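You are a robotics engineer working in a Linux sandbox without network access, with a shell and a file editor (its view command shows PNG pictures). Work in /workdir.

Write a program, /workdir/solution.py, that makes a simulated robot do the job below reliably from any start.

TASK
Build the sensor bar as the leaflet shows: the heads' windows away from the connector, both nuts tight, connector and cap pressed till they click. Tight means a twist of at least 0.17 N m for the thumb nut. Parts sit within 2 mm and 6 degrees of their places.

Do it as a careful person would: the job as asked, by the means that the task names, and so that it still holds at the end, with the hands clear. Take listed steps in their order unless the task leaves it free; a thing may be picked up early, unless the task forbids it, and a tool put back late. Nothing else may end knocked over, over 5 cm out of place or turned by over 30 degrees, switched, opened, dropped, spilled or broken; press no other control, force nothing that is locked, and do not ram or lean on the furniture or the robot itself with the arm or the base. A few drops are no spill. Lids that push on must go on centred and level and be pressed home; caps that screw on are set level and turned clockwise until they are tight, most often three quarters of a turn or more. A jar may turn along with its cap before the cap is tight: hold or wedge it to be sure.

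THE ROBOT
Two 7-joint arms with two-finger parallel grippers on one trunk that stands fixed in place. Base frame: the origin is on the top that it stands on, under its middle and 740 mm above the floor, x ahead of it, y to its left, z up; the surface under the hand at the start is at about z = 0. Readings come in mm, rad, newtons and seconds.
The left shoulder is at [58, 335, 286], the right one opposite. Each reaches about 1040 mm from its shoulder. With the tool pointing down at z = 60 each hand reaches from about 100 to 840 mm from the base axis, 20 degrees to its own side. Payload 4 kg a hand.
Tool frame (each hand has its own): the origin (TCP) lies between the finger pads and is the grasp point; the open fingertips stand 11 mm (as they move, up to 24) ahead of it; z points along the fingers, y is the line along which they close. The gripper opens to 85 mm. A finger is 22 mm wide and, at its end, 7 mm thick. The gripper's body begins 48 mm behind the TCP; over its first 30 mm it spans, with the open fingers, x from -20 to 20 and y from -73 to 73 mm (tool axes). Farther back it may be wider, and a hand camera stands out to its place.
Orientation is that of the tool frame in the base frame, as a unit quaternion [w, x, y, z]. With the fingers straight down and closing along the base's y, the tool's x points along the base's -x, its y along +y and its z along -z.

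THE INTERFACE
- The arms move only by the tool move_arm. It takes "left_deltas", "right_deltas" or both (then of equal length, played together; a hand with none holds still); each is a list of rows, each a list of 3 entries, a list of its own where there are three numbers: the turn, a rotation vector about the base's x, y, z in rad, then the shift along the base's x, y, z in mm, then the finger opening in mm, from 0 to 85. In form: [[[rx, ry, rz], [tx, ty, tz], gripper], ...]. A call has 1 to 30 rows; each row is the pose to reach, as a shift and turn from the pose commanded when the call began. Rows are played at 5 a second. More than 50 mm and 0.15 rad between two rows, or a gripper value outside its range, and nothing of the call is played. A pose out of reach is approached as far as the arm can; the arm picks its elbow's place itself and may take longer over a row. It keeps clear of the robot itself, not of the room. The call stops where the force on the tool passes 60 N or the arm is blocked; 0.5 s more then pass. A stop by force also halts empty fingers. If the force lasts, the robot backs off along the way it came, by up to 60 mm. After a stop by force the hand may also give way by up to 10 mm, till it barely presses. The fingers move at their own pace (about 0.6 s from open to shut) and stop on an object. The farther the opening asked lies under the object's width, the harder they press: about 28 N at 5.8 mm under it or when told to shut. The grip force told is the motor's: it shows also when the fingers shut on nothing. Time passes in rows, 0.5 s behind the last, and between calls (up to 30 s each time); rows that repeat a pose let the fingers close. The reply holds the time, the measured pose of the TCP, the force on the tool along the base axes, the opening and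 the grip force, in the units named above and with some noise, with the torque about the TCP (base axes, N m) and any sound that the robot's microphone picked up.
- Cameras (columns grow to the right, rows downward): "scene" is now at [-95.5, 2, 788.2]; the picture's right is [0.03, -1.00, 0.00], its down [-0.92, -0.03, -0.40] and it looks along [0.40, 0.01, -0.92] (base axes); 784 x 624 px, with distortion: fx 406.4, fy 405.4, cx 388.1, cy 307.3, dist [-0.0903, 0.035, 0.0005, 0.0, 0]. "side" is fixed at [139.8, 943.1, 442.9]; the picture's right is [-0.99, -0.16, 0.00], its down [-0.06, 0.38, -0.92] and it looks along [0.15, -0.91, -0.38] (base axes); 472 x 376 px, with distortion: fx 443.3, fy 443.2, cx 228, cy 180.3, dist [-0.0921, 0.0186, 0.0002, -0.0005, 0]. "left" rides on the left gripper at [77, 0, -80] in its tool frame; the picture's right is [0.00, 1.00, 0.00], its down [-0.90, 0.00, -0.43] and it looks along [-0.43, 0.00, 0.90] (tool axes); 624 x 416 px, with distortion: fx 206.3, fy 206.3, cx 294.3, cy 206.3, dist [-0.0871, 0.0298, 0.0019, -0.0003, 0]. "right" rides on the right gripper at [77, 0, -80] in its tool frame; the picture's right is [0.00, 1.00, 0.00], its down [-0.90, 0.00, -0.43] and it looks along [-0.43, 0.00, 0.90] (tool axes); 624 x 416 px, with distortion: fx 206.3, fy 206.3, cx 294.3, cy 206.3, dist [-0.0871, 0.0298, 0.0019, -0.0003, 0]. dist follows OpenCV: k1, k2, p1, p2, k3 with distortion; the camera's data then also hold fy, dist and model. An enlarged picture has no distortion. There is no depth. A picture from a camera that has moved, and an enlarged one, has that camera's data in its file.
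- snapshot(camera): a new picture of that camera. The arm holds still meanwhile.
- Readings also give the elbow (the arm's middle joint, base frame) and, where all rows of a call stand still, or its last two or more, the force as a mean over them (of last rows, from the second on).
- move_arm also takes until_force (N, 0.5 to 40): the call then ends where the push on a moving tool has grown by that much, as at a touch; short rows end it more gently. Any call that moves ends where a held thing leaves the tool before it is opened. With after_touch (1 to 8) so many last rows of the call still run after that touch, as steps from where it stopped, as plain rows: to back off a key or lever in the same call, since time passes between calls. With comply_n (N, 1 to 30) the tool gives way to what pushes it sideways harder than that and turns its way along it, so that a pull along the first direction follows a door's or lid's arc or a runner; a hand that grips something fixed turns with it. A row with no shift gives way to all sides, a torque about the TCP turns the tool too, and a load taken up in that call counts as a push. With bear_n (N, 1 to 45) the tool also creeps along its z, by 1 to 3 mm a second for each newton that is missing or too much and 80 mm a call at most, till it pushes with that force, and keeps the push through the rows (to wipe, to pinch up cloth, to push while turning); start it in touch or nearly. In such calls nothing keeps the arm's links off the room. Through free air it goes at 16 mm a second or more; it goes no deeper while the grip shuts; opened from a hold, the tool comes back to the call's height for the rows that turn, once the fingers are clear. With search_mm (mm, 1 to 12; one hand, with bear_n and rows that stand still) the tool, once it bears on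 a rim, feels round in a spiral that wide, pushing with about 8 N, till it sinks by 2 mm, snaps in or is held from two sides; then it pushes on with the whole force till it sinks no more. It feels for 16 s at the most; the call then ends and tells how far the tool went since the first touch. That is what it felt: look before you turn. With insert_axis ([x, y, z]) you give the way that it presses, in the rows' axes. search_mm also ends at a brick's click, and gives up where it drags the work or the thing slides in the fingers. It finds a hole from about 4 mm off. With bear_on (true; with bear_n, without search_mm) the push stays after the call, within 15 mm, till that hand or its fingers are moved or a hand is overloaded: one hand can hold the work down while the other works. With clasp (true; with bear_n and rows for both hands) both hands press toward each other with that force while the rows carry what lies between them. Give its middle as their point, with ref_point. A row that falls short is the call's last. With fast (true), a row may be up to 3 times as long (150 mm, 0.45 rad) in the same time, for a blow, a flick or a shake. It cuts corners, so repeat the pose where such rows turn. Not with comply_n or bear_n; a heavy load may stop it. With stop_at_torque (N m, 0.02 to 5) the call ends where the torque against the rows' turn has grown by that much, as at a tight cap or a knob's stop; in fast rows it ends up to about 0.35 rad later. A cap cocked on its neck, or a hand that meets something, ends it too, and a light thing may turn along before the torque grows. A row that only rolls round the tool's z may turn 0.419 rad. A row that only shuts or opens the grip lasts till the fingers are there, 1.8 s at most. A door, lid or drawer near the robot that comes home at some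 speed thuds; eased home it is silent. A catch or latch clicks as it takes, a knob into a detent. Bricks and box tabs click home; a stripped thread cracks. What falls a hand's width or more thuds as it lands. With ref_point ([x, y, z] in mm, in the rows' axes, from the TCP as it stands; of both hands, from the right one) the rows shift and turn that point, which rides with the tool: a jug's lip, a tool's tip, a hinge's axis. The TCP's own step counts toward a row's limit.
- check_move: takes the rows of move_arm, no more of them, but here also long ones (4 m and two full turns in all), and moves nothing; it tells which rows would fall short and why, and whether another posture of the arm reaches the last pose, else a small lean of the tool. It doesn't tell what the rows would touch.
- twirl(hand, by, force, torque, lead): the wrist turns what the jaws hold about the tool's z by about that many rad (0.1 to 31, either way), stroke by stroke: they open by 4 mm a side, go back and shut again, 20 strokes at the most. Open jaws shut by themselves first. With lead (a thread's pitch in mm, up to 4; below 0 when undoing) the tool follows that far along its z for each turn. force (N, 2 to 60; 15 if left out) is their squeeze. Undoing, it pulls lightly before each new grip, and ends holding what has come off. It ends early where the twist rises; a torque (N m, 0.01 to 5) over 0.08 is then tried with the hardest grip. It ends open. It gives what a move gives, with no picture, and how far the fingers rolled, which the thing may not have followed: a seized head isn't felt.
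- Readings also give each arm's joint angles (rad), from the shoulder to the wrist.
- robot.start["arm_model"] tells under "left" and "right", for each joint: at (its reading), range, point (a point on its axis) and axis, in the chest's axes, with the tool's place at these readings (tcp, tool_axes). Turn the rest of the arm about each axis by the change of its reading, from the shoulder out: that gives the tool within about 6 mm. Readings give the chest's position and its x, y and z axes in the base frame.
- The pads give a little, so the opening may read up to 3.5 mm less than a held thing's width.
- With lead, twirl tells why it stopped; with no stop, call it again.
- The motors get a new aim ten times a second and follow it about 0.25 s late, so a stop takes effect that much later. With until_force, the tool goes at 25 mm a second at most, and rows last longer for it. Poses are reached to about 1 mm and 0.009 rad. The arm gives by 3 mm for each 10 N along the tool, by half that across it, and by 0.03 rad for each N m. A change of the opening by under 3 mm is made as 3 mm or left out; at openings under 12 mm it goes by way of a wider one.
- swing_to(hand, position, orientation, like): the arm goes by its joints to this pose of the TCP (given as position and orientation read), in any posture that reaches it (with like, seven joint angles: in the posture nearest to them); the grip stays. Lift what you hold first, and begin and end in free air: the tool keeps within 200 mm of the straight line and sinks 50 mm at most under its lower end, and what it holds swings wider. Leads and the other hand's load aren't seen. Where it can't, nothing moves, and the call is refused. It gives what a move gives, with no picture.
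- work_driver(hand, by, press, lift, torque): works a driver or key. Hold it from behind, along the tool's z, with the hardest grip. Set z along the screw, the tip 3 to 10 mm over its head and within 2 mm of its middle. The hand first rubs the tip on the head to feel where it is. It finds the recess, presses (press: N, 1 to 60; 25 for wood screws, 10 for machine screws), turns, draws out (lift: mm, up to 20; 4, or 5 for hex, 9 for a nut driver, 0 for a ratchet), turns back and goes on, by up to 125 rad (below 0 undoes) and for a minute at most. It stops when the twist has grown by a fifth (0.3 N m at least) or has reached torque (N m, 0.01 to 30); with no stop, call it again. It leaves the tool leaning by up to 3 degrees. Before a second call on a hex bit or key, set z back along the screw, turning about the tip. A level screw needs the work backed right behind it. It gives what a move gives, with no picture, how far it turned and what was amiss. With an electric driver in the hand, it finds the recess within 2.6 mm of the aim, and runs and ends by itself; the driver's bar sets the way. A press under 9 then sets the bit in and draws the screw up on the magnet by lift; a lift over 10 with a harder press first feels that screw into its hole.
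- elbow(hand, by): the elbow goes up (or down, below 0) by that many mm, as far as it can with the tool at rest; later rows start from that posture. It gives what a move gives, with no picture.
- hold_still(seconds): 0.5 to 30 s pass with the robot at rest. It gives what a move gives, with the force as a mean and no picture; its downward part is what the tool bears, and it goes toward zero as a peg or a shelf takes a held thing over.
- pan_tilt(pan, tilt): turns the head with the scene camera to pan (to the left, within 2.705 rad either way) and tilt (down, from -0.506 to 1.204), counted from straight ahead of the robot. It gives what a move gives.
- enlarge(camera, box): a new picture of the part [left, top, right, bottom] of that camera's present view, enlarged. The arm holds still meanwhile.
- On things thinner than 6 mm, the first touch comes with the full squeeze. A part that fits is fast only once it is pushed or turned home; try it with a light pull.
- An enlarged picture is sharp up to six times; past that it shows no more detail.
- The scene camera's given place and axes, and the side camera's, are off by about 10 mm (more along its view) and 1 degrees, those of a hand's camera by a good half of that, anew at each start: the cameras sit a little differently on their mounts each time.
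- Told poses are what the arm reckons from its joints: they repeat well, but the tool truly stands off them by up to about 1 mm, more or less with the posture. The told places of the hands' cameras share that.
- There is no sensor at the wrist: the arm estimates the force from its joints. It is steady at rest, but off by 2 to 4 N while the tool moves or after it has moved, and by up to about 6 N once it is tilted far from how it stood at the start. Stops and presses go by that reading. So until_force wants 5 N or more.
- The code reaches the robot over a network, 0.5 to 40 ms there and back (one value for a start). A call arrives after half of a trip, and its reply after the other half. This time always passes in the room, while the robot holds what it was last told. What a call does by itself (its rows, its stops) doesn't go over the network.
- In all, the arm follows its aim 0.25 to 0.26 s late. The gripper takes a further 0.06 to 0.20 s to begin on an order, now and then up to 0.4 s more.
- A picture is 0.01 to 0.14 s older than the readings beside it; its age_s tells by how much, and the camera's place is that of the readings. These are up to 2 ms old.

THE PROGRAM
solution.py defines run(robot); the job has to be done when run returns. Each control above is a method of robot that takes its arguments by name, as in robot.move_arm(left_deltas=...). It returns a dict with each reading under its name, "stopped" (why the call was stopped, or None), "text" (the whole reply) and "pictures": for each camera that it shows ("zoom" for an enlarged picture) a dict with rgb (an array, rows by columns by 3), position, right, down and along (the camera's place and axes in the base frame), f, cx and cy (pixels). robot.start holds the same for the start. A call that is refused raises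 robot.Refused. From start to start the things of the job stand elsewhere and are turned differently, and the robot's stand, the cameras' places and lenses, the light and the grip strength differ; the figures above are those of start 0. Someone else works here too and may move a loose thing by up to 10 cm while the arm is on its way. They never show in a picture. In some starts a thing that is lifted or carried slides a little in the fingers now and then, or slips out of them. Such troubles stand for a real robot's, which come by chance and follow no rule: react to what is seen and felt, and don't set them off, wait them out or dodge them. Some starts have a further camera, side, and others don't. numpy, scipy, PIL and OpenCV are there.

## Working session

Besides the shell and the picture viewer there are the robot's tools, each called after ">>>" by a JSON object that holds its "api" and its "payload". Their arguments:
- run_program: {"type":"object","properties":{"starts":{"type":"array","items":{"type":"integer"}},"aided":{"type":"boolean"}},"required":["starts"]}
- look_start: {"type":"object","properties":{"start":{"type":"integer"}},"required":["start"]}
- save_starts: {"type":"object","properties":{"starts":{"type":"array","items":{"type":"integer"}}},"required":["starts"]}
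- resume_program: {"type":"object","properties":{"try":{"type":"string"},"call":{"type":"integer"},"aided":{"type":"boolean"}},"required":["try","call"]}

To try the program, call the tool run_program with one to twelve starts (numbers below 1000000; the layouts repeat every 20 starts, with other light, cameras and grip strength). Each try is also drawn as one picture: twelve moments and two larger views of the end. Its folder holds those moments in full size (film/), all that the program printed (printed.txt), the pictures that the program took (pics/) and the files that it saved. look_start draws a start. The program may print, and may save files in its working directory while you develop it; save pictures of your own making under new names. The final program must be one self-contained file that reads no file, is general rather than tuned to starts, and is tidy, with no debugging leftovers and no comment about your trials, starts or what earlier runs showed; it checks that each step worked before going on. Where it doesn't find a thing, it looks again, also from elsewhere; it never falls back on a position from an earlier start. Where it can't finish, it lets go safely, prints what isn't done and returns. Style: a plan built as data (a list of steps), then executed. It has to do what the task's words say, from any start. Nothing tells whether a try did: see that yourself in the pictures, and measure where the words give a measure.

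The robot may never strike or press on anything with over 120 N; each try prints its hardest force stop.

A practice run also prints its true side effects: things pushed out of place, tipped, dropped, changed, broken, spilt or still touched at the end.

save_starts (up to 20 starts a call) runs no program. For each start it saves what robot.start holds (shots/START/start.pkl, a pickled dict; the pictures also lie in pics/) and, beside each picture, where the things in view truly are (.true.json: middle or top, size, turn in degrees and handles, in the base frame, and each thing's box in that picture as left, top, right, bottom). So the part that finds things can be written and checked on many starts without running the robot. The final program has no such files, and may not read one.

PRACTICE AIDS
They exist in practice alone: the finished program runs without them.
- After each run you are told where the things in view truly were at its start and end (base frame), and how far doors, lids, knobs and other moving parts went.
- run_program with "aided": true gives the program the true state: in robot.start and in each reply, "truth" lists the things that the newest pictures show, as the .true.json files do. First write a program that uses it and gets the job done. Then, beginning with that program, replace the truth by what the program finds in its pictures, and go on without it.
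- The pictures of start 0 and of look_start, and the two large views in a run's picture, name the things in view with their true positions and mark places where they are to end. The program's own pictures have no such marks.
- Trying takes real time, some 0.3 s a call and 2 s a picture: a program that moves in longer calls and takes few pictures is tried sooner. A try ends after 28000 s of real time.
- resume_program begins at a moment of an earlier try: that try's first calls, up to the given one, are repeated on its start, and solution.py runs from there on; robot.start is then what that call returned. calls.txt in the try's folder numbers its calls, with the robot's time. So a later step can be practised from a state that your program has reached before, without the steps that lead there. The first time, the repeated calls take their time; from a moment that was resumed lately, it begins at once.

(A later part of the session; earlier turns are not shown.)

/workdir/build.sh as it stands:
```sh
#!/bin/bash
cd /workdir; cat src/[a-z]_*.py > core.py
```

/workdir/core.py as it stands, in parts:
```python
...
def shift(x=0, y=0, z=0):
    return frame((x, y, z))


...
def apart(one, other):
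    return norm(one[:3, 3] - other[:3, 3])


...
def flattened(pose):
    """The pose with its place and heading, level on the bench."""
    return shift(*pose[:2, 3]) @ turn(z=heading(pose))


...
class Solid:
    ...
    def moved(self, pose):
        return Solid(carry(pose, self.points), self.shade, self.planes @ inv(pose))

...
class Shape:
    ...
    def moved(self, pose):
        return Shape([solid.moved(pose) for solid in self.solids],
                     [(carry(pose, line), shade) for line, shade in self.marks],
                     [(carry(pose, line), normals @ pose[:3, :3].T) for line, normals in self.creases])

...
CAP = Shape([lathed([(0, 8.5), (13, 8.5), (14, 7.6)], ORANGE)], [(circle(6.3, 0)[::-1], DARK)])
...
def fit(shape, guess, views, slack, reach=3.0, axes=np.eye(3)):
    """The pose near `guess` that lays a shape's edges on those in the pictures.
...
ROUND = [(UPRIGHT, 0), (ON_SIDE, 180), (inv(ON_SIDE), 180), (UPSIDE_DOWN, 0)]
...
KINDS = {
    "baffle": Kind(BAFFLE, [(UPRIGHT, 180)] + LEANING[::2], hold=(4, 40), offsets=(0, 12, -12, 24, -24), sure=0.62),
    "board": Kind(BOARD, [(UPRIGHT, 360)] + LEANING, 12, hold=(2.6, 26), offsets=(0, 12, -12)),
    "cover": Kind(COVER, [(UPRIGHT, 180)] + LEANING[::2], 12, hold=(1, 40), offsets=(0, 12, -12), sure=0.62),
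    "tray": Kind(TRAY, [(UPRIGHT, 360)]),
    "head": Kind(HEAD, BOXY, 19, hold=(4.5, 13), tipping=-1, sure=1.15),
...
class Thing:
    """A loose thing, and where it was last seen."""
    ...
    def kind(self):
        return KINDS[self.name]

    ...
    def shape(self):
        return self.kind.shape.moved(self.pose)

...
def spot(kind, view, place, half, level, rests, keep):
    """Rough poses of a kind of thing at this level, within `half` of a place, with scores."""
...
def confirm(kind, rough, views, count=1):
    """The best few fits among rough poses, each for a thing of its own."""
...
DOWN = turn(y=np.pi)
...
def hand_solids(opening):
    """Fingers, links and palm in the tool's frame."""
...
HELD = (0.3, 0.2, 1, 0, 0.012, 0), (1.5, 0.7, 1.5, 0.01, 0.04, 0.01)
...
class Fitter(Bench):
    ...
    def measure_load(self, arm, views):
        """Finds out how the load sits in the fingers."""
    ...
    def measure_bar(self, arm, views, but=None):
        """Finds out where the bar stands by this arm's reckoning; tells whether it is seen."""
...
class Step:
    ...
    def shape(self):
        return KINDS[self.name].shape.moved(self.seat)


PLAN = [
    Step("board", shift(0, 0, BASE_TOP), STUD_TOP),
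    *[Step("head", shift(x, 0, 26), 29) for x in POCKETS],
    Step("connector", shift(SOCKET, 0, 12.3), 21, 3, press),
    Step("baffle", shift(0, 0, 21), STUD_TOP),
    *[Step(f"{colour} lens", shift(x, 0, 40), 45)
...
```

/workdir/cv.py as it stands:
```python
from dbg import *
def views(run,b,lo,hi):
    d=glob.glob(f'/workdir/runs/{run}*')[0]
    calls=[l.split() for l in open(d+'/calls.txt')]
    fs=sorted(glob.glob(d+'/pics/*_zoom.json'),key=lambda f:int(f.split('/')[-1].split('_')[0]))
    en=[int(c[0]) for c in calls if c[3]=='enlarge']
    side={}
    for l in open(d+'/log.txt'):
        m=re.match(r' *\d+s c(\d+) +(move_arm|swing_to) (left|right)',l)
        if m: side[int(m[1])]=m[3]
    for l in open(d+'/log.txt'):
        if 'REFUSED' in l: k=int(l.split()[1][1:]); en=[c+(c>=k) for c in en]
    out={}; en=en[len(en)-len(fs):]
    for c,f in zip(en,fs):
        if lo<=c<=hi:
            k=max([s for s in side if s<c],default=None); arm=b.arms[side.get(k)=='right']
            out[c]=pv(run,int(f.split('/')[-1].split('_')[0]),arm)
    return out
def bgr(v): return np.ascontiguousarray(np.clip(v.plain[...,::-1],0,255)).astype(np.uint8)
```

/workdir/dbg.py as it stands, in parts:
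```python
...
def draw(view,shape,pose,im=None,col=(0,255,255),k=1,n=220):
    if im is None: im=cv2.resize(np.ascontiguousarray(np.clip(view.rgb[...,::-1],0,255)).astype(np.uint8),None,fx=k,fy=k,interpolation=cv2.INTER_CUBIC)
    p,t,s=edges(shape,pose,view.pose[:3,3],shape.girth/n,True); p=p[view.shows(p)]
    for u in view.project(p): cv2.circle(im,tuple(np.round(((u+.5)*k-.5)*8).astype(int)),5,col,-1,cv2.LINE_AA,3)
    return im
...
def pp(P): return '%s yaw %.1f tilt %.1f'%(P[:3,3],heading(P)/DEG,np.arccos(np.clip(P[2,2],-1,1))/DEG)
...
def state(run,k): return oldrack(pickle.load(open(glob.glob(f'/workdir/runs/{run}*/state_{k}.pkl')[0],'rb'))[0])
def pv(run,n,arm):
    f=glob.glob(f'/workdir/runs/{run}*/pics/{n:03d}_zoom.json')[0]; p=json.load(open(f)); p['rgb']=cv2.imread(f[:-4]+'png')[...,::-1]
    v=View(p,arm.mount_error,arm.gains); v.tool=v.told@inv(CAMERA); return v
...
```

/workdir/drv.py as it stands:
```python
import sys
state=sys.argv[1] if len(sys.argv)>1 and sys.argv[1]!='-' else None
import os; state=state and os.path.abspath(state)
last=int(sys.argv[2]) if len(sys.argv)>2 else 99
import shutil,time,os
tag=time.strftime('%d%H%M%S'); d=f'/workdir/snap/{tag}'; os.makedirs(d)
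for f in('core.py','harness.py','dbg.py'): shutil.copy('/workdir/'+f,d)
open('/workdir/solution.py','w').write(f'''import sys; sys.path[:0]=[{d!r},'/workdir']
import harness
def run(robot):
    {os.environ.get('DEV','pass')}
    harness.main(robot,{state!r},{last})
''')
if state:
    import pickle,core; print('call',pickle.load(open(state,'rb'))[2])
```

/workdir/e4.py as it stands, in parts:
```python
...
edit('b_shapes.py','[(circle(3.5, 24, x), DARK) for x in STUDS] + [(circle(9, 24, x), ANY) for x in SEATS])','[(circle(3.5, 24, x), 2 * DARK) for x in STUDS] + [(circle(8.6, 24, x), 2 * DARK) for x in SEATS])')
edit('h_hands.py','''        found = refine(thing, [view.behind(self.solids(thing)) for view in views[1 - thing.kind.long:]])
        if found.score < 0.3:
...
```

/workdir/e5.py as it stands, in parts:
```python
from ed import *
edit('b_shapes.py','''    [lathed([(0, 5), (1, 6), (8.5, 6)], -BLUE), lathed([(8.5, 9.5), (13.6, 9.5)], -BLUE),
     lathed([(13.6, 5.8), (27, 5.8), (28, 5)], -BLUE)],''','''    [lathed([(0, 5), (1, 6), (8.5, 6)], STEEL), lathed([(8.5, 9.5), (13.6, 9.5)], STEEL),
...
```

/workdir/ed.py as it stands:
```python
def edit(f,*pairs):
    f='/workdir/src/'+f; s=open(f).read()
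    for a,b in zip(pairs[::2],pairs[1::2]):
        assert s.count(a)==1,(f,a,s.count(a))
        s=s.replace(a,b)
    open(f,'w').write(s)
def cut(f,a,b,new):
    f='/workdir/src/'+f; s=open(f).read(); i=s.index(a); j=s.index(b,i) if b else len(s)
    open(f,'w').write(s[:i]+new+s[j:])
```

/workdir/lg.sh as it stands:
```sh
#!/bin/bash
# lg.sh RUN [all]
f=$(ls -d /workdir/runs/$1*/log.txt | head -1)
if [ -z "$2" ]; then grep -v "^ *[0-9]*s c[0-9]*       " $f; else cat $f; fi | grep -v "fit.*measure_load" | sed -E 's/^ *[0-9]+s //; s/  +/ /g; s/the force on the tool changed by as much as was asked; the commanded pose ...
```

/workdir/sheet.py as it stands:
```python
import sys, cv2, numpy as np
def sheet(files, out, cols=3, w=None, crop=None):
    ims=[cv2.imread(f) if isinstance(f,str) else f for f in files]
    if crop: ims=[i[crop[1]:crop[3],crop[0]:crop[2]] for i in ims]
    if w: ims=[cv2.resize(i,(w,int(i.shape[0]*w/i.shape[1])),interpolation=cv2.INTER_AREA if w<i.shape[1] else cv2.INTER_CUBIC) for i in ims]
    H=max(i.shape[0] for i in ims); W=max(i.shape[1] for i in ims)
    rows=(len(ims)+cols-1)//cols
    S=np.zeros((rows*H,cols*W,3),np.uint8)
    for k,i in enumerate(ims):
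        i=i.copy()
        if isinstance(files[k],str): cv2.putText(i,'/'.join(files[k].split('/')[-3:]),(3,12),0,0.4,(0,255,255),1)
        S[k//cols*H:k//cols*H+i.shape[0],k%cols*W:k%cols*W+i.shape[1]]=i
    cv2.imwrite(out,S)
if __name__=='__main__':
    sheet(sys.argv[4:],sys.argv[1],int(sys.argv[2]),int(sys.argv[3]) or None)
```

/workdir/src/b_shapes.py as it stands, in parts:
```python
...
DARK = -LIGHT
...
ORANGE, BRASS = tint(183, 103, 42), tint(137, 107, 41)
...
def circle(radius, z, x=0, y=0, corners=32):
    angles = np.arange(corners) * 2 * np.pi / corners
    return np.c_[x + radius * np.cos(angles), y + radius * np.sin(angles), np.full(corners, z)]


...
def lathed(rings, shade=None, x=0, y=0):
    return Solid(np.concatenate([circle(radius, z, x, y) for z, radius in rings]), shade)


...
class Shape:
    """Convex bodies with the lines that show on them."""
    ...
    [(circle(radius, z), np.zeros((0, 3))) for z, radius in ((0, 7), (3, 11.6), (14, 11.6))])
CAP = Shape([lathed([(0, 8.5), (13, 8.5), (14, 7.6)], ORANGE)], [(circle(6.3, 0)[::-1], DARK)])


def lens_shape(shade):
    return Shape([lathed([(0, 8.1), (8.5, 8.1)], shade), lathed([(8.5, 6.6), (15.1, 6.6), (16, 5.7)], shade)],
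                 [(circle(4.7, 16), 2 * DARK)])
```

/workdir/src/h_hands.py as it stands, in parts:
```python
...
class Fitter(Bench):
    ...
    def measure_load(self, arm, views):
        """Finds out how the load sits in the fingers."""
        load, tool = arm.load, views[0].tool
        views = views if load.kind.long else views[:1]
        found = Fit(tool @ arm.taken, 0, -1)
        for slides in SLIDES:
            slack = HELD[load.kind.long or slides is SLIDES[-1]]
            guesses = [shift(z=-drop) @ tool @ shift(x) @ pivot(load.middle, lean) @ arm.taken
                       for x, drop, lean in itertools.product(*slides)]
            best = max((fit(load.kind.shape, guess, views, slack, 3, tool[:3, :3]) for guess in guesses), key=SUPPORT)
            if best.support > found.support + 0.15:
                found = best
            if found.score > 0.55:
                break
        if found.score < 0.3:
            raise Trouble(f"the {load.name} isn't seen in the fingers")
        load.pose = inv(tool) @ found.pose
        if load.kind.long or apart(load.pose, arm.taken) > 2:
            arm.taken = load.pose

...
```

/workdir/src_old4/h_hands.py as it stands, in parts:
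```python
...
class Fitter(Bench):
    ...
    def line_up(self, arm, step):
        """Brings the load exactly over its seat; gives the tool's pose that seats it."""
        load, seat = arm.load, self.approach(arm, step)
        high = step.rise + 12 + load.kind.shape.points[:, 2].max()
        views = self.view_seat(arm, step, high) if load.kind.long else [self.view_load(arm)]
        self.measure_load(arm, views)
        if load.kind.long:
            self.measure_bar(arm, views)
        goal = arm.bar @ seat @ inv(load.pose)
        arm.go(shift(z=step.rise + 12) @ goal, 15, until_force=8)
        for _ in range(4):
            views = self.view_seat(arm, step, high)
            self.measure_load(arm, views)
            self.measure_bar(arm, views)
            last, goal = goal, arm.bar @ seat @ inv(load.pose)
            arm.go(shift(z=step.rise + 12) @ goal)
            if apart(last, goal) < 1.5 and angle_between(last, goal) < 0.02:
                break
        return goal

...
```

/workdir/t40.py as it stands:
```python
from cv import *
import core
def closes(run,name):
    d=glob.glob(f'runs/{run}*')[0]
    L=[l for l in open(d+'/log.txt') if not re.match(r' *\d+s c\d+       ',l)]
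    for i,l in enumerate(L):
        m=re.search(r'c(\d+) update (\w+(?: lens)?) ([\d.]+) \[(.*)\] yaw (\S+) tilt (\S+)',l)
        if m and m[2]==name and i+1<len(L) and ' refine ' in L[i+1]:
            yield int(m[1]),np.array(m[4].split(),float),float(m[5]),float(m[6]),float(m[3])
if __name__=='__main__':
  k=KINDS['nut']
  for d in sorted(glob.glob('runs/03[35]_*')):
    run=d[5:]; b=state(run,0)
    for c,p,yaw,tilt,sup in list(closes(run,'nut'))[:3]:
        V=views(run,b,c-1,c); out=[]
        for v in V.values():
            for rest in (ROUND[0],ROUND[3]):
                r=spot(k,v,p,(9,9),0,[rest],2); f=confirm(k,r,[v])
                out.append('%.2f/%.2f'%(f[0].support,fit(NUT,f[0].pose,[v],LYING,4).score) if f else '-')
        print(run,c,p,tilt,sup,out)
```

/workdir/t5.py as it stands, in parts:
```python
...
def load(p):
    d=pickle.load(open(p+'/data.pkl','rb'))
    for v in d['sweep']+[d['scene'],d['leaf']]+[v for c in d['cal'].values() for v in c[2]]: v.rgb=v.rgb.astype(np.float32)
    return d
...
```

```bash
cd /workdir; export OMP_NUM_THREADS=1 OPENBLAS_NUM_THREADS=1; ls runs/044_start526; tail -125 runs/044_start526/calls.txt | awk '{printf "%s:%s:%s ", $1,$2,substr($4,1,4)}'; f=$(ls runs/044_start526/pics/*_zoom.png | sort -t/ -k4 -n | tail -40); python3 sheet.py v/s.png 8 260 $f
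```

```text
calls.txt
film
film.png
pics
printed.txt
solution.py
607:1356.2:swin 608:1356.2:enla 609:1356.4:enla 610:1358.5:move 611:1359.4:swin 612:1359.4:enla 613:1363.0:move 614:1363.0:enla 615:1364.5:move 616:1366.4:move 617:1367.7:move 618:1368.9:move 619:1370.4:move 620:1371.8:swin 621:1371.8:enla 622:1376.0:move 623:1376.0:enla 624:1376.0:enla 625:1377.8:move 626:1377.8:enla 627:1377.8:enla 628:1379.4:move 629:1380.7:move 630:1382.6:move 631:1383.5:move 632:1384.4:move 633:1385.3:move 634:1386.2:move 635:1387.1:move 636:1388.0:move 637:1390.8:move 638:1392.2:move 639:1393.7:swin 640:1393.7:enla 641:1397.0:move 642:1398.9:move 643:1400.2:move 644:1401.5:move 645:1402.7:move 646:1403.8:move 647:1405.0:move 648:1406.8:swin 649:1406.8:enla 650:1407.0:enla 651:1409.2:move 652:1410.0:swin 653:1410.0:enla 654:1413.6:move 655:1413.6:enla 656:1415.1:move 657:1417.0:move 658:1418.3:move 659:1419.5:move 660:1421.1:move 661:1422.6:swin 662:1422.6:enla 663:1426.7:move 664:1426.8:enla 665:1426.8:enla 666:1430.8:move 667:1430.9:enla 668:1430.9:enla 669:1432.8:move 670:1432.8:enla 671:1432.8:enla 672:1434.4:move 673:1435.5:move 674:1436.8:move 675:1440.5:move 676:1441.4:move 677:1442.3:move 678:1443.2:move 679:1444.1:move 680:1445.0:move 681:1445.9:move 682:1446.8:move 683:1449.7:move 684:1450.6:move 685:1451.9:move 686:1453.4:swin 687:1453.4:enla 688:1456.7:move 689:1458.6:move 690:1459.7:move 691:1461.2:move 692:1462.3:move 693:1463.4:move 694:1464.7:move 695:1466.6:swin 696:1466.6:enla 697:1466.8:enla 698:1469.0:move 699:1469.9:swin 700:1469.9:enla 701:1473.5:move 702:1473.5:enla 703:1475.0:move 704:1476.9:move 705:1478.0:move 706:1479.2:move 707:1480.8:move 708:1482.0:swin 709:1482.0:enla 710:1484.3:move 711:1484.3:enla 712:1484.3:enla 713:1485.9:move 714:1485.9:enla 715:1485.9:enla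 716:1487.6:move 717:1488.9:move 718:1490.8:move 719:1491.7:move 720:1492.6:move 721:1493.9:move 722:1495.4:move 723:1496.7:move 724:1496.7:enla 725:1496.8:enla 726:1498.8:move 727:1499.7:move 728:1502.2:swin 729:1504.7:swin 730:1507.3:swin 731:1509.6:swin 
```

View /workdir/v/s.png

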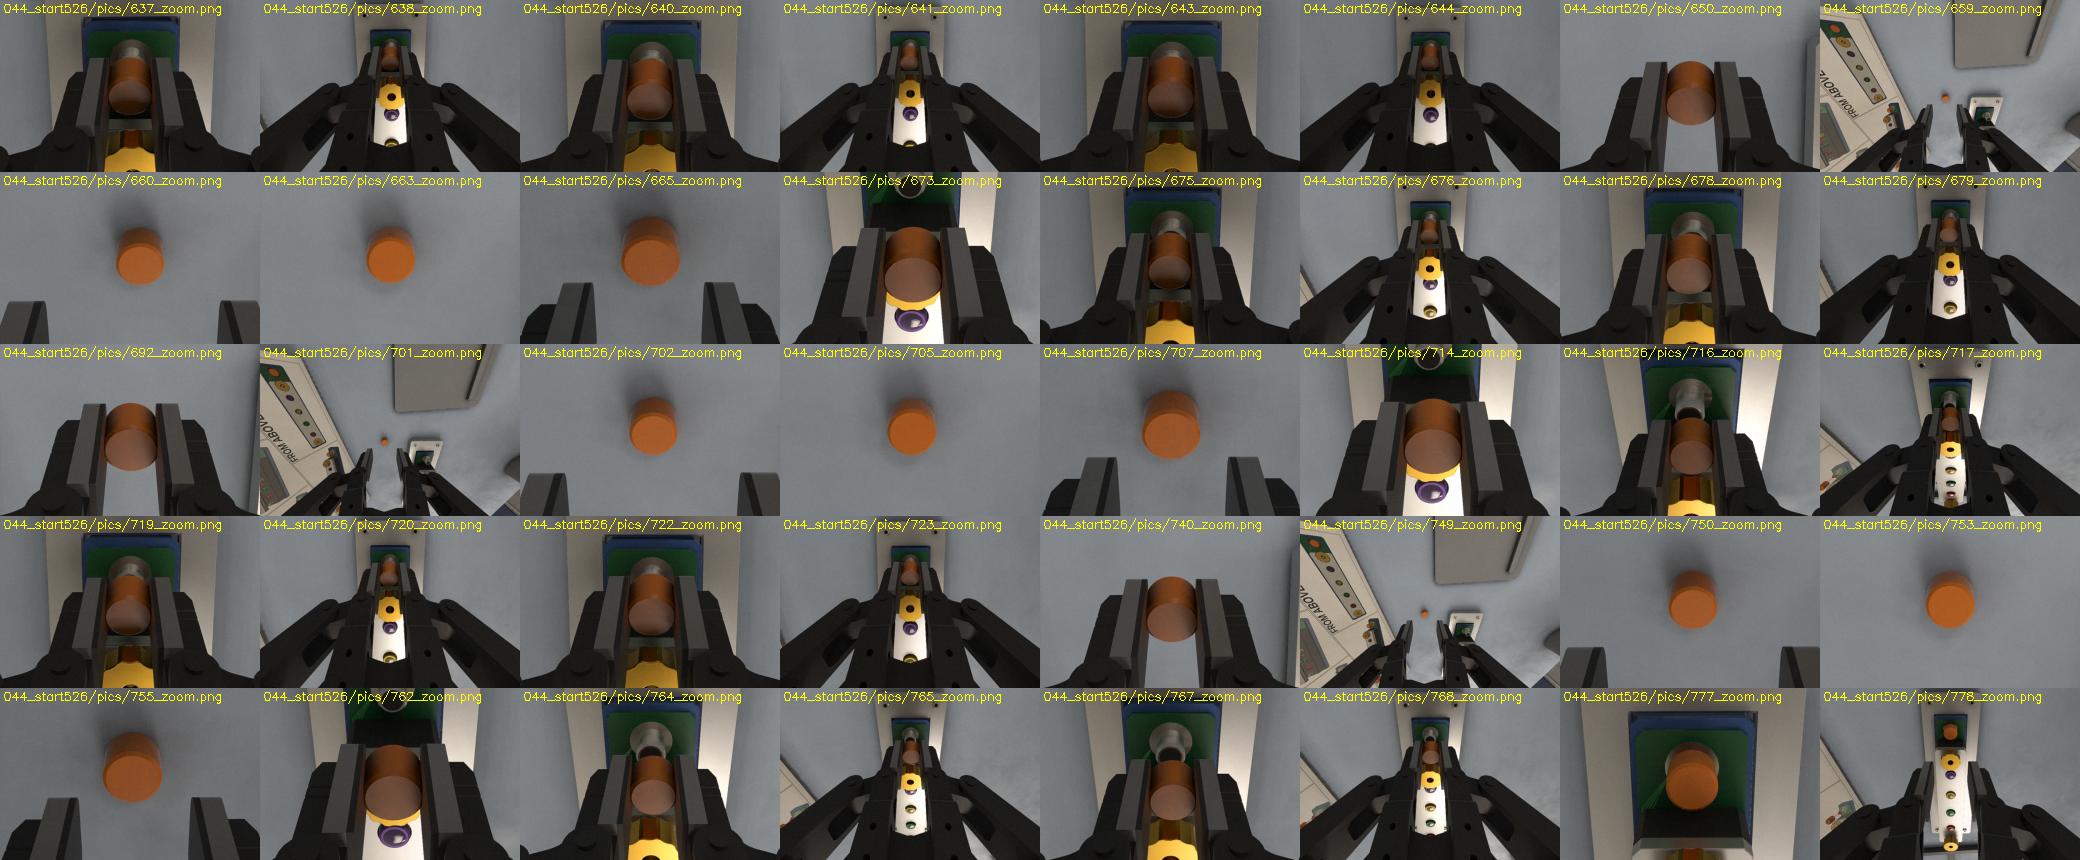

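```bash
cd /workdir && python3 drv.py -
```

```text
(no output)
```

>>> {"api": "run_program", "payload": {"starts": [526]}}

```text
start 526: the program ran to its end; ended at 1351 s after 611 calls; force stops 0; side effects: none; picture: runs/045_start526/film.png
truly, at the start (base frame, mm): circuit board middle [353.0, 322.0, 17.0], turned -84.0 degrees; light baffle middle [161.0, 200.0, 12.0], turned 77.0 degrees; cover plate middle [273.0, 318.0, 16.0], turned -84.0 degrees; sensor head middle [254.0, -202.0, 24.0], turned -87.0 degrees; red lens middle [451.0, -16.0, 8.0], turned -169.0 degrees; sensor head middle [257.0, -252.0, 24.0], turned -87.0 degrees; green lens middle [258.0, -31.0, 8.0], turned 119.0 degrees; sensor head middle [260.0, -302.0, 24.0], turned -87.0 degrees; yellow lens middle [438.0, -164.0, 8.0], turned -127.0 degrees; sensor head middle [263.0, -352.0, 24.0], turned -87.0 degrees; purple lens middle [164.0, -207.0, 8.0], turned -166.0 degrees; thumb nut middle [157.0, -71.0, 7.0], turned -71.0 degrees; thumb nut middle [240.0, -78.0, 7.0], turned -145.0 degrees; round connector middle [393.0, -36.0, 10.0], turned -55.0 degrees; connector cap middle [361.0, -419.0, 7.0], turned 121.0 degrees; leaflet middle [616.0, -26.0, 133.0], turned -78.0 degrees
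truly, at the end (base frame, mm): circuit board middle [315.0, 51.0, 24.0], turned -90.0 degrees; light baffle middle [315.0, 66.0, 33.0], turned -90.0 degrees; cover plate middle [315.0, 66.0, 49.0], turned -90.0 degrees; sensor head middle [316.0, 8.0, 31.0], turned -90.0 degrees; red lens middle [316.0, 120.0, 48.0], turned -168.0 degrees; sensor head middle [315.0, 44.0, 31.0], turned -90.0 degrees; green lens middle [316.0, 84.0, 48.0], turned -145.0 degrees; sensor head middle [315.0, 79.0, 31.0], turned -90.0 degrees; yellow lens middle [315.0, 48.0, 48.0], turned 100.0 degrees; sensor head middle [316.0, 115.0, 31.0], turned -90.0 degrees; purple lens middle [315.0, 11.0, 48.0], turned 96.0 degrees; thumb nut middle [315.0, 147.0, 60.0], turned -12.0 degrees; thumb nut middle [315.0, -17.0, 60.0], turned 143.0 degrees; round connector middle [315.0, -44.0, 26.0], turned -61.0 degrees; connector cap middle [315.0, -44.0, 37.0], turned 124.0 degrees
The sensor bar is built.
```

```bash
cd /workdir; W=150 ./lg.sh 045 all | grep -v "fit .*\(evidence\|refine\)\|update\|swing_to" | awk '/STEP 14/{p=1} p' | head -70
```

```text
c566 STEP 14 cap
c574 search cap [ 360.88 -418.23 0. ] yaw -0.1 tilt 0.0
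c575 move_arm right [ 360.5 -447.1 118.8] F [ 2. -0.8 1.3] op 26.9 t 1306.2 
c578 move_arm right {'until_force': 12} [ 360.9 -417.9 60.8] F [ 1.5 -0.3 0.7] op 26.9 t 1310.8 
c580 move_arm right {'until_force': 8} [ 360. -418. 46.9] F [ 1.9 -0.8 1.6] op 26.9 t 1312.4 
c581 move_arm right {'until_force': 8} [ 360.7 -418.3 25.7] F [ 1.6 -0.9 1.9] op 26.9 t 1314.3 
c582 move_arm right [ 360.7 -418.3 25.6] F [ 1.4 -1. 1.9] op 16.8 t 1315.6 
c582 take cap right [ 360.88 -418.23 26.38] yaw -90.1 tilt 180.0 w 17.0 op 27.0 cost -6.4
c583 move_arm right [ 360.6 -418. 40.7] F [ 1.8 -0.4 0.6] op 16.8 t 1316.8 
c584 move_arm right [ 361. -418.4 60. ] F [ 1.3 -0.7 1.3] op 16.8 t 1318.0 
c589 measure_load [ 0.27 0.54 -23.76] yaw 0.0 tilt 0.3
c590 move_arm right {'until_force': 8} [315.6 -45.7 76.2] F [ 1.6 -0.8 1.4] op 16.8 t 1326.1 
c592 measure_load [ 0.08 0.22 -27. ] yaw 0.0 tilt 0.3
c592 fit 239 measure_bar score 0.67 sup 0.60 [-0.2 1.08 0.62] [ 0.23 0.02 -0. ]
c593 move_arm right [315.7 -44.4 79.8] F [ 2.1 -1.6 1.4] op 16.8 t 1327.9 
c595 measure_load [ -1.06 0.21 -25.92] yaw 0.0 tilt 0.4
c595 fit 241 measure_bar score 0.71 sup 0.65 [ 0.02 -0.17 0.61] [ 0.26 -0.02 -0.06]
c596 move_arm right [315.6 -43.7 78.3] F [ 1.8 -1.9 0.9] op 16.8 t 1329.8 
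c597 move_arm right {'until_force': 8} [314.8 -44.3 70.2] F [ 0.7 -1.3 0.4] op 16.8 t 1331.1 
c598 move_arm right {'until_force': 8} [314.9 -44.1 59. ] F [1.5 0. 1.1] op 16.8 t 1333.0 
c598 put_in cap over goal [-0.39 -0.16 3.93]
c599 HEARD ['heard: snap']
c599 move_arm right {'bear_n': 18} [315.2 -44.1 55.9] F [ 0.4 -2.7 13.6] op 16.8 t 1333.9 
c600 move_arm right [315.1 -44.1 55.9] F [ 2.1 -0.5 4.1] op 16.8 t 1334.8 
c601 move_arm right [315.1 -44.1 54.9] F [2.9 0.1 1.1] op 26.9 t 1336.0 
c602 move_arm right [315.1 -44.1 85.5] F [ 0.8 -0.8 1.3] op 26.9 t 1337.3 
c603 move_arm right [315.4 -44.4 145.5] F [1.1 0.4 1.2] op 26.9 t 1338.4 
c605 fit 242 measure_bar score 0.66 sup 0.93 [-0.19 0.55 -0.6 ] [-0.19 0.18 0.12]
c605 fit 243 sits score 0.59 sup 0.79 [-0.05 -0.14 0.82] [-1.54 -0.89 1.94]
c605 sits cap True
c605 == saved 15
c605 RECOVER True
c606 move_arm right [315.3 -44.4 145.1] F [1. 0.3 1.4] op 34.8 t 1340.7 
c607 move_arm right {'until_force': 15} [315.3 -44.4 145.2] F [1. 0.3 1.4] op 34.8 t 1341.6 
c611 END
```

```bash
cd /workdir && export OMP_NUM_THREADS=1 OPENBLAS_NUM_THREADS=1; ls runs/044_start526/pics/*_zoom.png | sed 's/.*\///; s/_zoom.png//' | sort -n | tail -52 | tr '\n' ' '; cat > t57.py <<'EOF'
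from cv import *
import core
b=state('045',14); b.done=list(PLAN[:14]); arm=b.arms[1]; arm.opening=16.8
ims=[]
def V(n):
    v=pv('044_start526',n,arm); v.blinds=[s.moved(v.tool) for s in hand_solids(16.8)]; return v
for seq in ([(632,),(634,635),(637,638),(640,641),(643,644)],[(673,),(675,676),(678,679)],[(714,),(716,717),(719,720),(722,723)],[(762,),(764,765),(767,768)]):
    arm.taken=shift(z=25.6)@DOWN; arm.load=Thing('cap',arm.taken); arm.bar=flattened(arm.bar)
    for ns in seq:
        try: vs=[V(n) for n in ns]
        except IndexError: continue
        b.measure_load(arm,vs); r=fit(CAP,vs[0].tool@arm.load.pose,vs[:1],HELD[0],1,vs[0].tool[:3,:3])
        if len(ns)>1: b.measure_bar(arm,vs)
        print(ns,vs[0].tool[:3,3],'load',pp(DOWN@arm.load.pose),'%.2f %.2f'%(r.score,r.support),'bar',arm.bar[:3,3])
        ims.append(draw(vs[0],CAP,vs[0].tool@arm.load.pose,np.clip(bgr(vs[0])*1.0,0,255).astype(np.uint8),n=70)[:,100:-100])
sheet(ims,'v/s.png',5)
EOF
python3 t57.py
```

```text
577 579 587 589 590 610 611 619 620 623 625 635 637 638 640 641 643 644 650 659 660 663 665 673 675 676 678 679 692 701 702 705 707 714 716 717 719 720 722 723 740 749 750 753 755 762 764 765 767 768 777 778 (637, 638) [315.56 -37.83  67.51] load [  1.16   0.19 -27.69] yaw -0.0 tilt 0.3 0.98 0.77 bar [314.7  64.2  -0.4]
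(640, 641) [315.72 -36.5   71.46] load [  1.19   0.2  -27.73] yaw -0.0 tilt 0.4 0.98 0.76 bar [314.77  64.    -0.73]
(643, 644) [315.24 -36.2   71.63] load [  1.19   0.19 -27.75] yaw -0.0 tilt 0.7 0.97 0.75 bar [314.49  64.17  -1.13]
(673,) [314.14 -45.77 110.72] load [ -5.19   0.26 -15.93] yaw -0.0 tilt 12.0 0.80 0.65 bar [314.49  64.17   0.  ]
(675, 676) [315.54 -38.01  68.04] load [ -2.18   0.4  -22.  ] yaw -0.0 tilt 12.9 0.86 0.69 bar [315.04  64.15  -0.2 ]
(678, 679) [315.84 -39.79  74.13] load [ -2.07   0.36 -21.53] yaw -0.0 tilt 12.9 0.93 0.74 bar [314.69  64.13  -0.41]
(714,) [314.28 -45.73 112.05] load [ -5.35  -0.14 -19.17] yaw -0.0 tilt 5.6 0.81 0.63 bar [314.69  64.13   0.  ]
(716, 717) [315.11 -43.    71.86] load [ -3.47  -0.03 -23.3 ] yaw -0.0 tilt 6.6 0.80 0.63 bar [314.86  64.58  -0.11]
(719, 720) [315.91 -36.79  71.19] load [ -2.43   0.04 -25.37] yaw -0.0 tilt 7.2 0.88 0.68 bar [314.68  64.16   0.05]
(722, 723) [315.18 -36.73  72.75] load [ -0.53   0.28 -27.51] yaw -0.0 tilt 8.1 0.96 0.74 bar [314.76  64.19  -0.25]
(762,) [315.06 -46.46 110.94] load [ -1.68   0.22 -21.87] yaw 0.0 tilt 0.2 0.94 0.73 bar [314.76  64.19   0.  ]
(764, 765) [314.51 -44.91  74.68] load [ -0.85   0.15 -24.03] yaw 0.0 tilt 0.7 0.94 0.73 bar [314.85  64.41   0.02]
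(767, 768) [314.55 -44.87  77.12] load [ -0.79   0.15 -24.07] yaw 0.0 tilt 0.9 0.78 0.63 bar [314.74  64.27   0.17]
```

View /workdir/v/s.png

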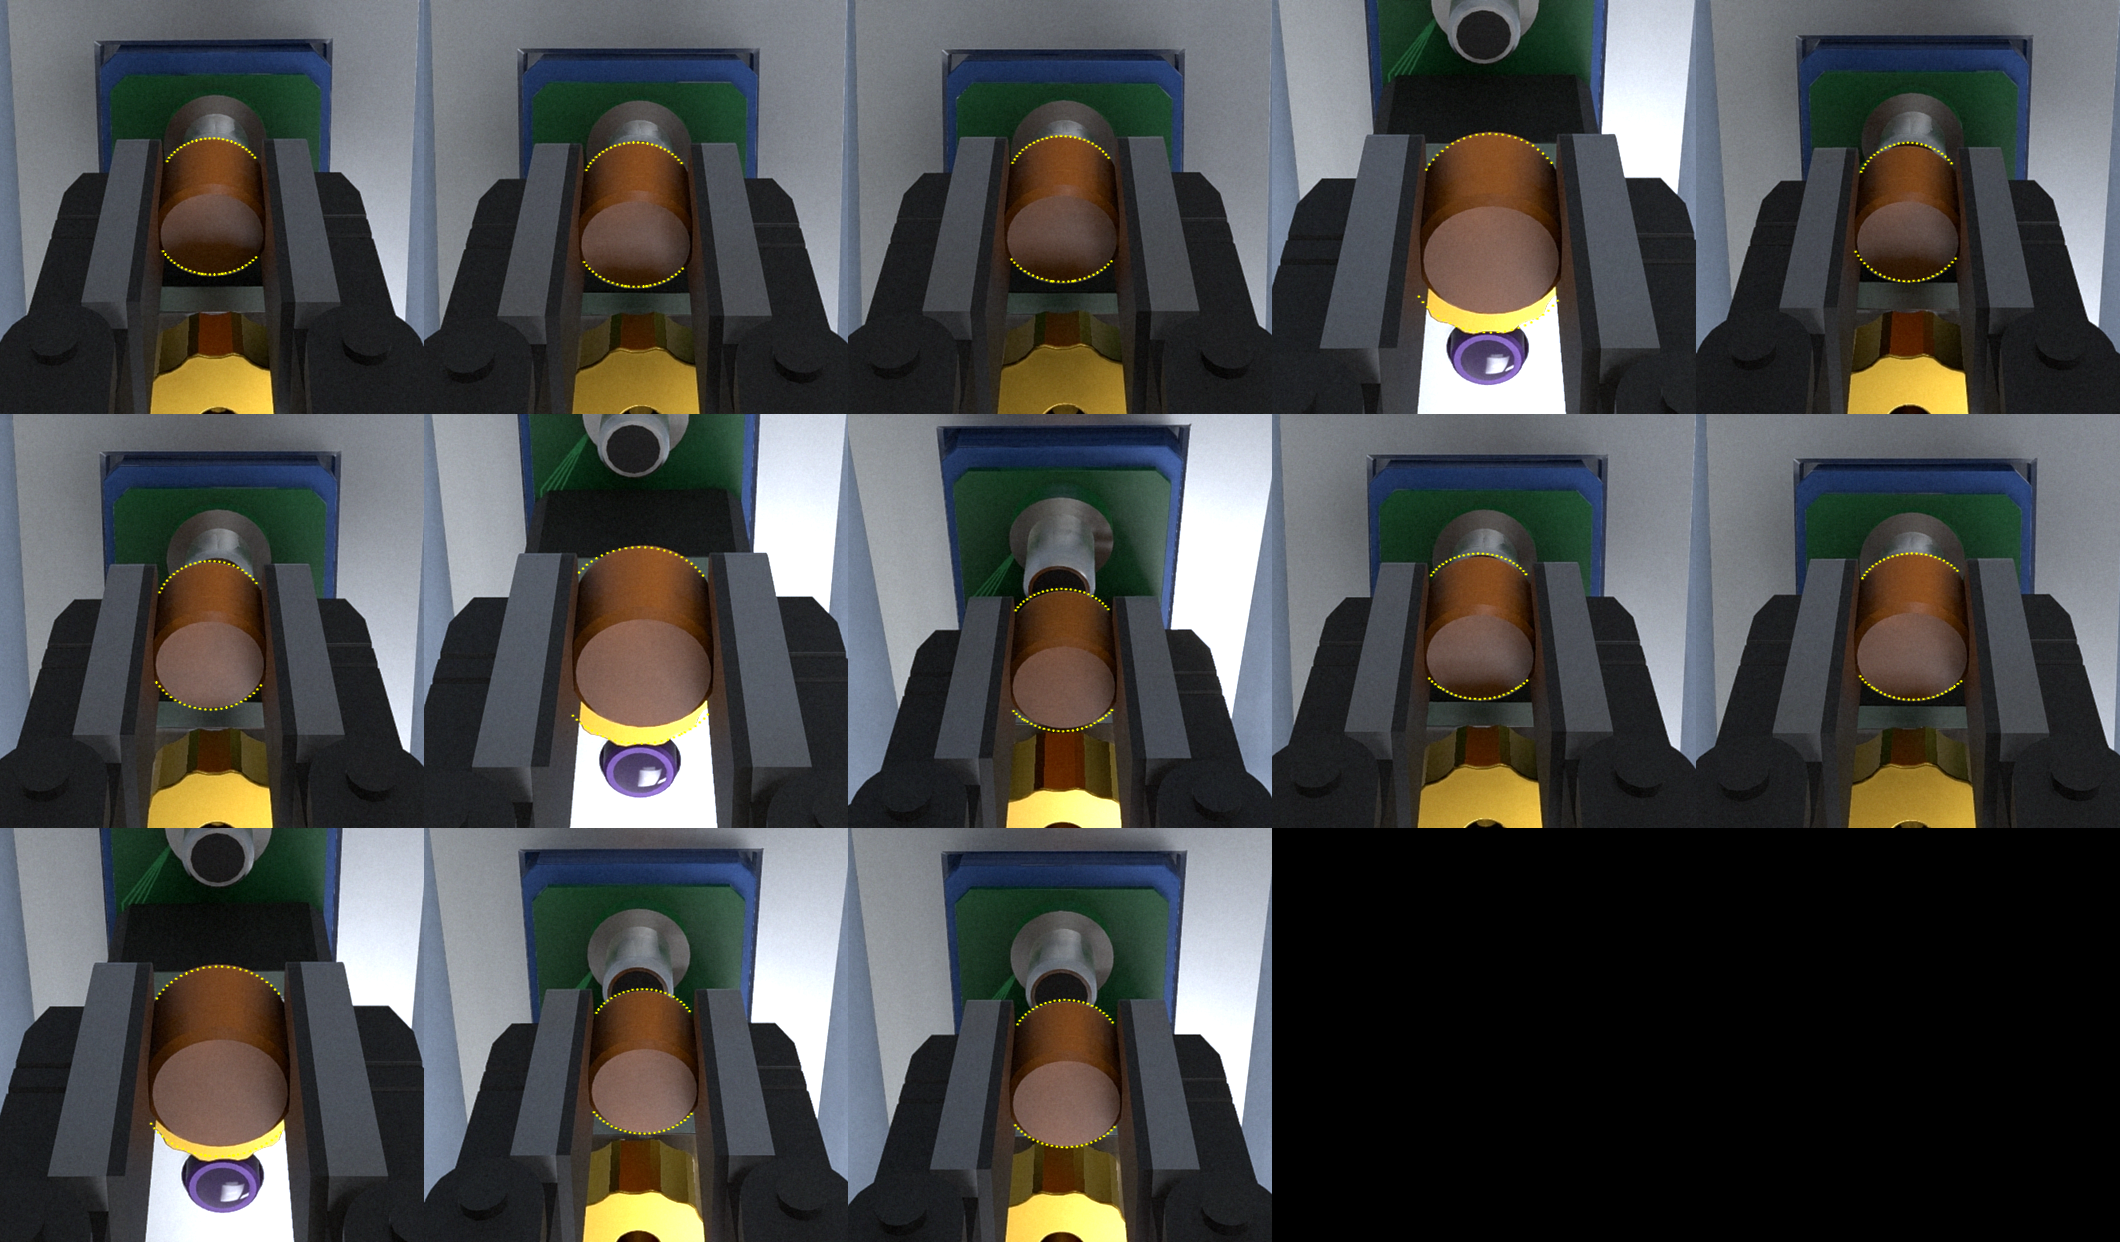

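```bash
cd /workdir && export OMP_NUM_THREADS=1 OPENBLAS_NUM_THREADS=1; python3 - <<'EOF'
from ed import *
edit('b_shapes.py','''CAP = Shape([lathed([(0, 8.5), (13, 8.5), (14, 7.6)], ORANGE)], [(circle(6.3, 0)[::-1], DARK)])
''','''CAP = Shape(
    [lathed([(0, 8.5), (13, 8.5), (14, 7.6)], ORANGE)],
    [(circle(6.3, 0)[::-1], DARK)],
    [(circle(7.6, 14), np.zeros((0, 3)))])
''')
edit('h_hands.py','''        if load.kind.long or apart(load.pose, arm.taken) > 2:
''','''        if load.kind.long:
''')
EOF
./build.sh; sed -i 's/(632,),(634,635),/(635,),/' t57.py; python3 t57.py; cat > t58.py <<'EOF'
from t40 import *
k=KINDS['cap']; old=replace(k,shape=Shape(k.shape.solids,k.shape.marks))
for d in sorted(glob.glob('runs/035_*')+glob.glob('runs/04[12]*')):
    run=d[5:]; b=state(run,14) if glob.glob(d+'/state_14.pkl') else state(run,0); seen=[]
    for c,p,yaw,tilt,sup in list(closes(run,'cap'))[:6]:
        if any(norm(p-q)<10 for q in seen): continue
        seen.append(p); v=views(run,b,c,c).get(c); out=[]
        for kk in (old,k):
            for rests in (ROUND[:1],ROUND[1:3],ROUND[3:]):
                f=confirm(kk,spot(kk,v,p,(12,12),0,rests,2),[v]); out.append(f[0].support if f else 0)
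        print(run,c,p,tilt,*np.array(out).reshape(-1,3))
EOF
python3 t58.py
```

```text
(635,) [314.54 -45.88 111.32] load [ -0.37   0.22 -25.57] yaw 0.0 tilt 0.4 0.81 1.04 bar [315.26  64.25   0.  ]
(637, 638) [315.56 -37.83  67.51] load [  0.72   0.17 -27.04] yaw -0.0 tilt 0.6 0.96 1.25 bar [314.7  64.2  -0.4]
(640, 641) [315.72 -36.5   71.46] load [  0.56   0.15 -26.86] yaw -0.0 tilt 0.5 0.96 1.25 bar [314.77  64.    -0.73]
(643, 644) [315.24 -36.2   71.63] load [  0.66   0.14 -26.94] yaw -0.0 tilt 0.6 0.96 1.25 bar [314.49  64.17  -1.13]
(673,) [314.14 -45.77 110.72] load [ -0.52   0.22 -25.36] yaw -0.0 tilt 0.3 0.82 1.05 bar [314.49  64.17   0.  ]
(675, 676) [315.54 -38.01  68.04] load [ -0.14   0.18 -26.16] yaw -0.0 tilt 0.1 0.94 1.22 bar [315.04  64.15  -0.2 ]
(678, 679) [315.84 -39.79  74.13] load [ -0.03   0.19 -25.63] yaw -0.0 tilt 1.3 0.95 1.24 bar [314.69  64.13  -0.41]
(714,) [314.28 -45.73 112.05] load [ -0.23   0.21 -26.47] yaw -0.0 tilt 1.1 0.82 1.05 bar [314.69  64.13   0.  ]
(716, 717) [315.11 -43.    71.86] load [ -1.2    0.24 -25.71] yaw 0.0 tilt 0.1 0.89 1.14 bar [314.85  64.58  -0.11]
(719, 720) [315.91 -36.79  71.19] load [ -0.01   0.17 -27.17] yaw 0.0 tilt 0.3 0.94 1.22 bar [314.68  64.16   0.05]
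(722, 723) [315.18 -36.73  72.75] load [  0.06   0.18 -27.21] yaw 0.0 tilt 0.5 0.93 1.20 bar [314.76  64.19  -0.25]
(762,) [315.06 -46.46 110.94] load [  0.02   0.32 -25.23] yaw 0.0 tilt 0.1 0.82 1.03 bar [314.76  64.19   0.  ]
(764, 765) [314.51 -44.91  74.68] load [ -0.15   0.3  -25.  ] yaw 0.0 tilt 0.2 0.97 1.25 bar [314.85  64.41   0.02]
(767, 768) [314.55 -44.87  77.12] load [ -0.23   0.28 -25.01] yaw -0.0 tilt 0.0 0.87 1.11 bar [314.74  64.27   0.17]
035_start324 621 [ 160.19 -146.65    0.  ] 0.0 [1.19 0.81 0.89] [1.58 1.02 0.89]
035_start328 717 [ 442.9  -355.42    0.  ] 0.0 [1.18 0.74 0.81] [1.55 0.92 0.81]
035_start330 628 [ 169.5  -184.37    0.  ] 0.0 [1.19 0.83 0.88] [1.56 1.05 0.88]
035_start333 666 [ 272.13 -532.53    0.  ] 0.0 [1.2  0.76 0.99] [1.5  0.83 0.99]
035_start335 889 [439.99 -40.03   0.  ] 0.0 [1.17 0.76 0.97] [1.57 1.04 0.97]
035_start338 870 [ 482.46 -349.47    0.  ] 0.0 [1.19 0.78 0.89] [1.59 0.98 0.89]
035_start339 642 [228.09 -86.85   0.  ] 0.0 [1.19 0.86 1.02] [1.58 1.1  1.02]
041_start401 1189 [ 448.68 -238.64    0.  ] 0.0 [1.19 0.71 1.  ] [1.55 0.85 1.  ]
041_start401 1211 [ 376.03 -114.64   14.  ] 180.0 [1.18 0.83 1.49] [1.53 0.97 1.49]
041_start401 1234 [ 419.89 -108.15    8.5 ] 90.0 [0.56 1.07 0.  ] [0.73 1.1  0.  ]
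041_start401 1258 [420.15 -82.64   0.  ] 0.0 [1.18 0.71 0.96] [1.56 0.82 0.96]
042_start417 1267 [420.44 -93.67   0.  ] 0.0 [1.18 0.84 0.95] [1.67 1.05 0.95]
042_start417 1312 [299.79 -93.03   8.5 ] 90.0 [0.45 0.84 0.  ] [0.56 1.07 0.  ]
042_start417 1340 [ 150.96 -116.6     0.  ] 0.0 [1.2  0.77 0.86] [1.6  0.98 0.86]
```

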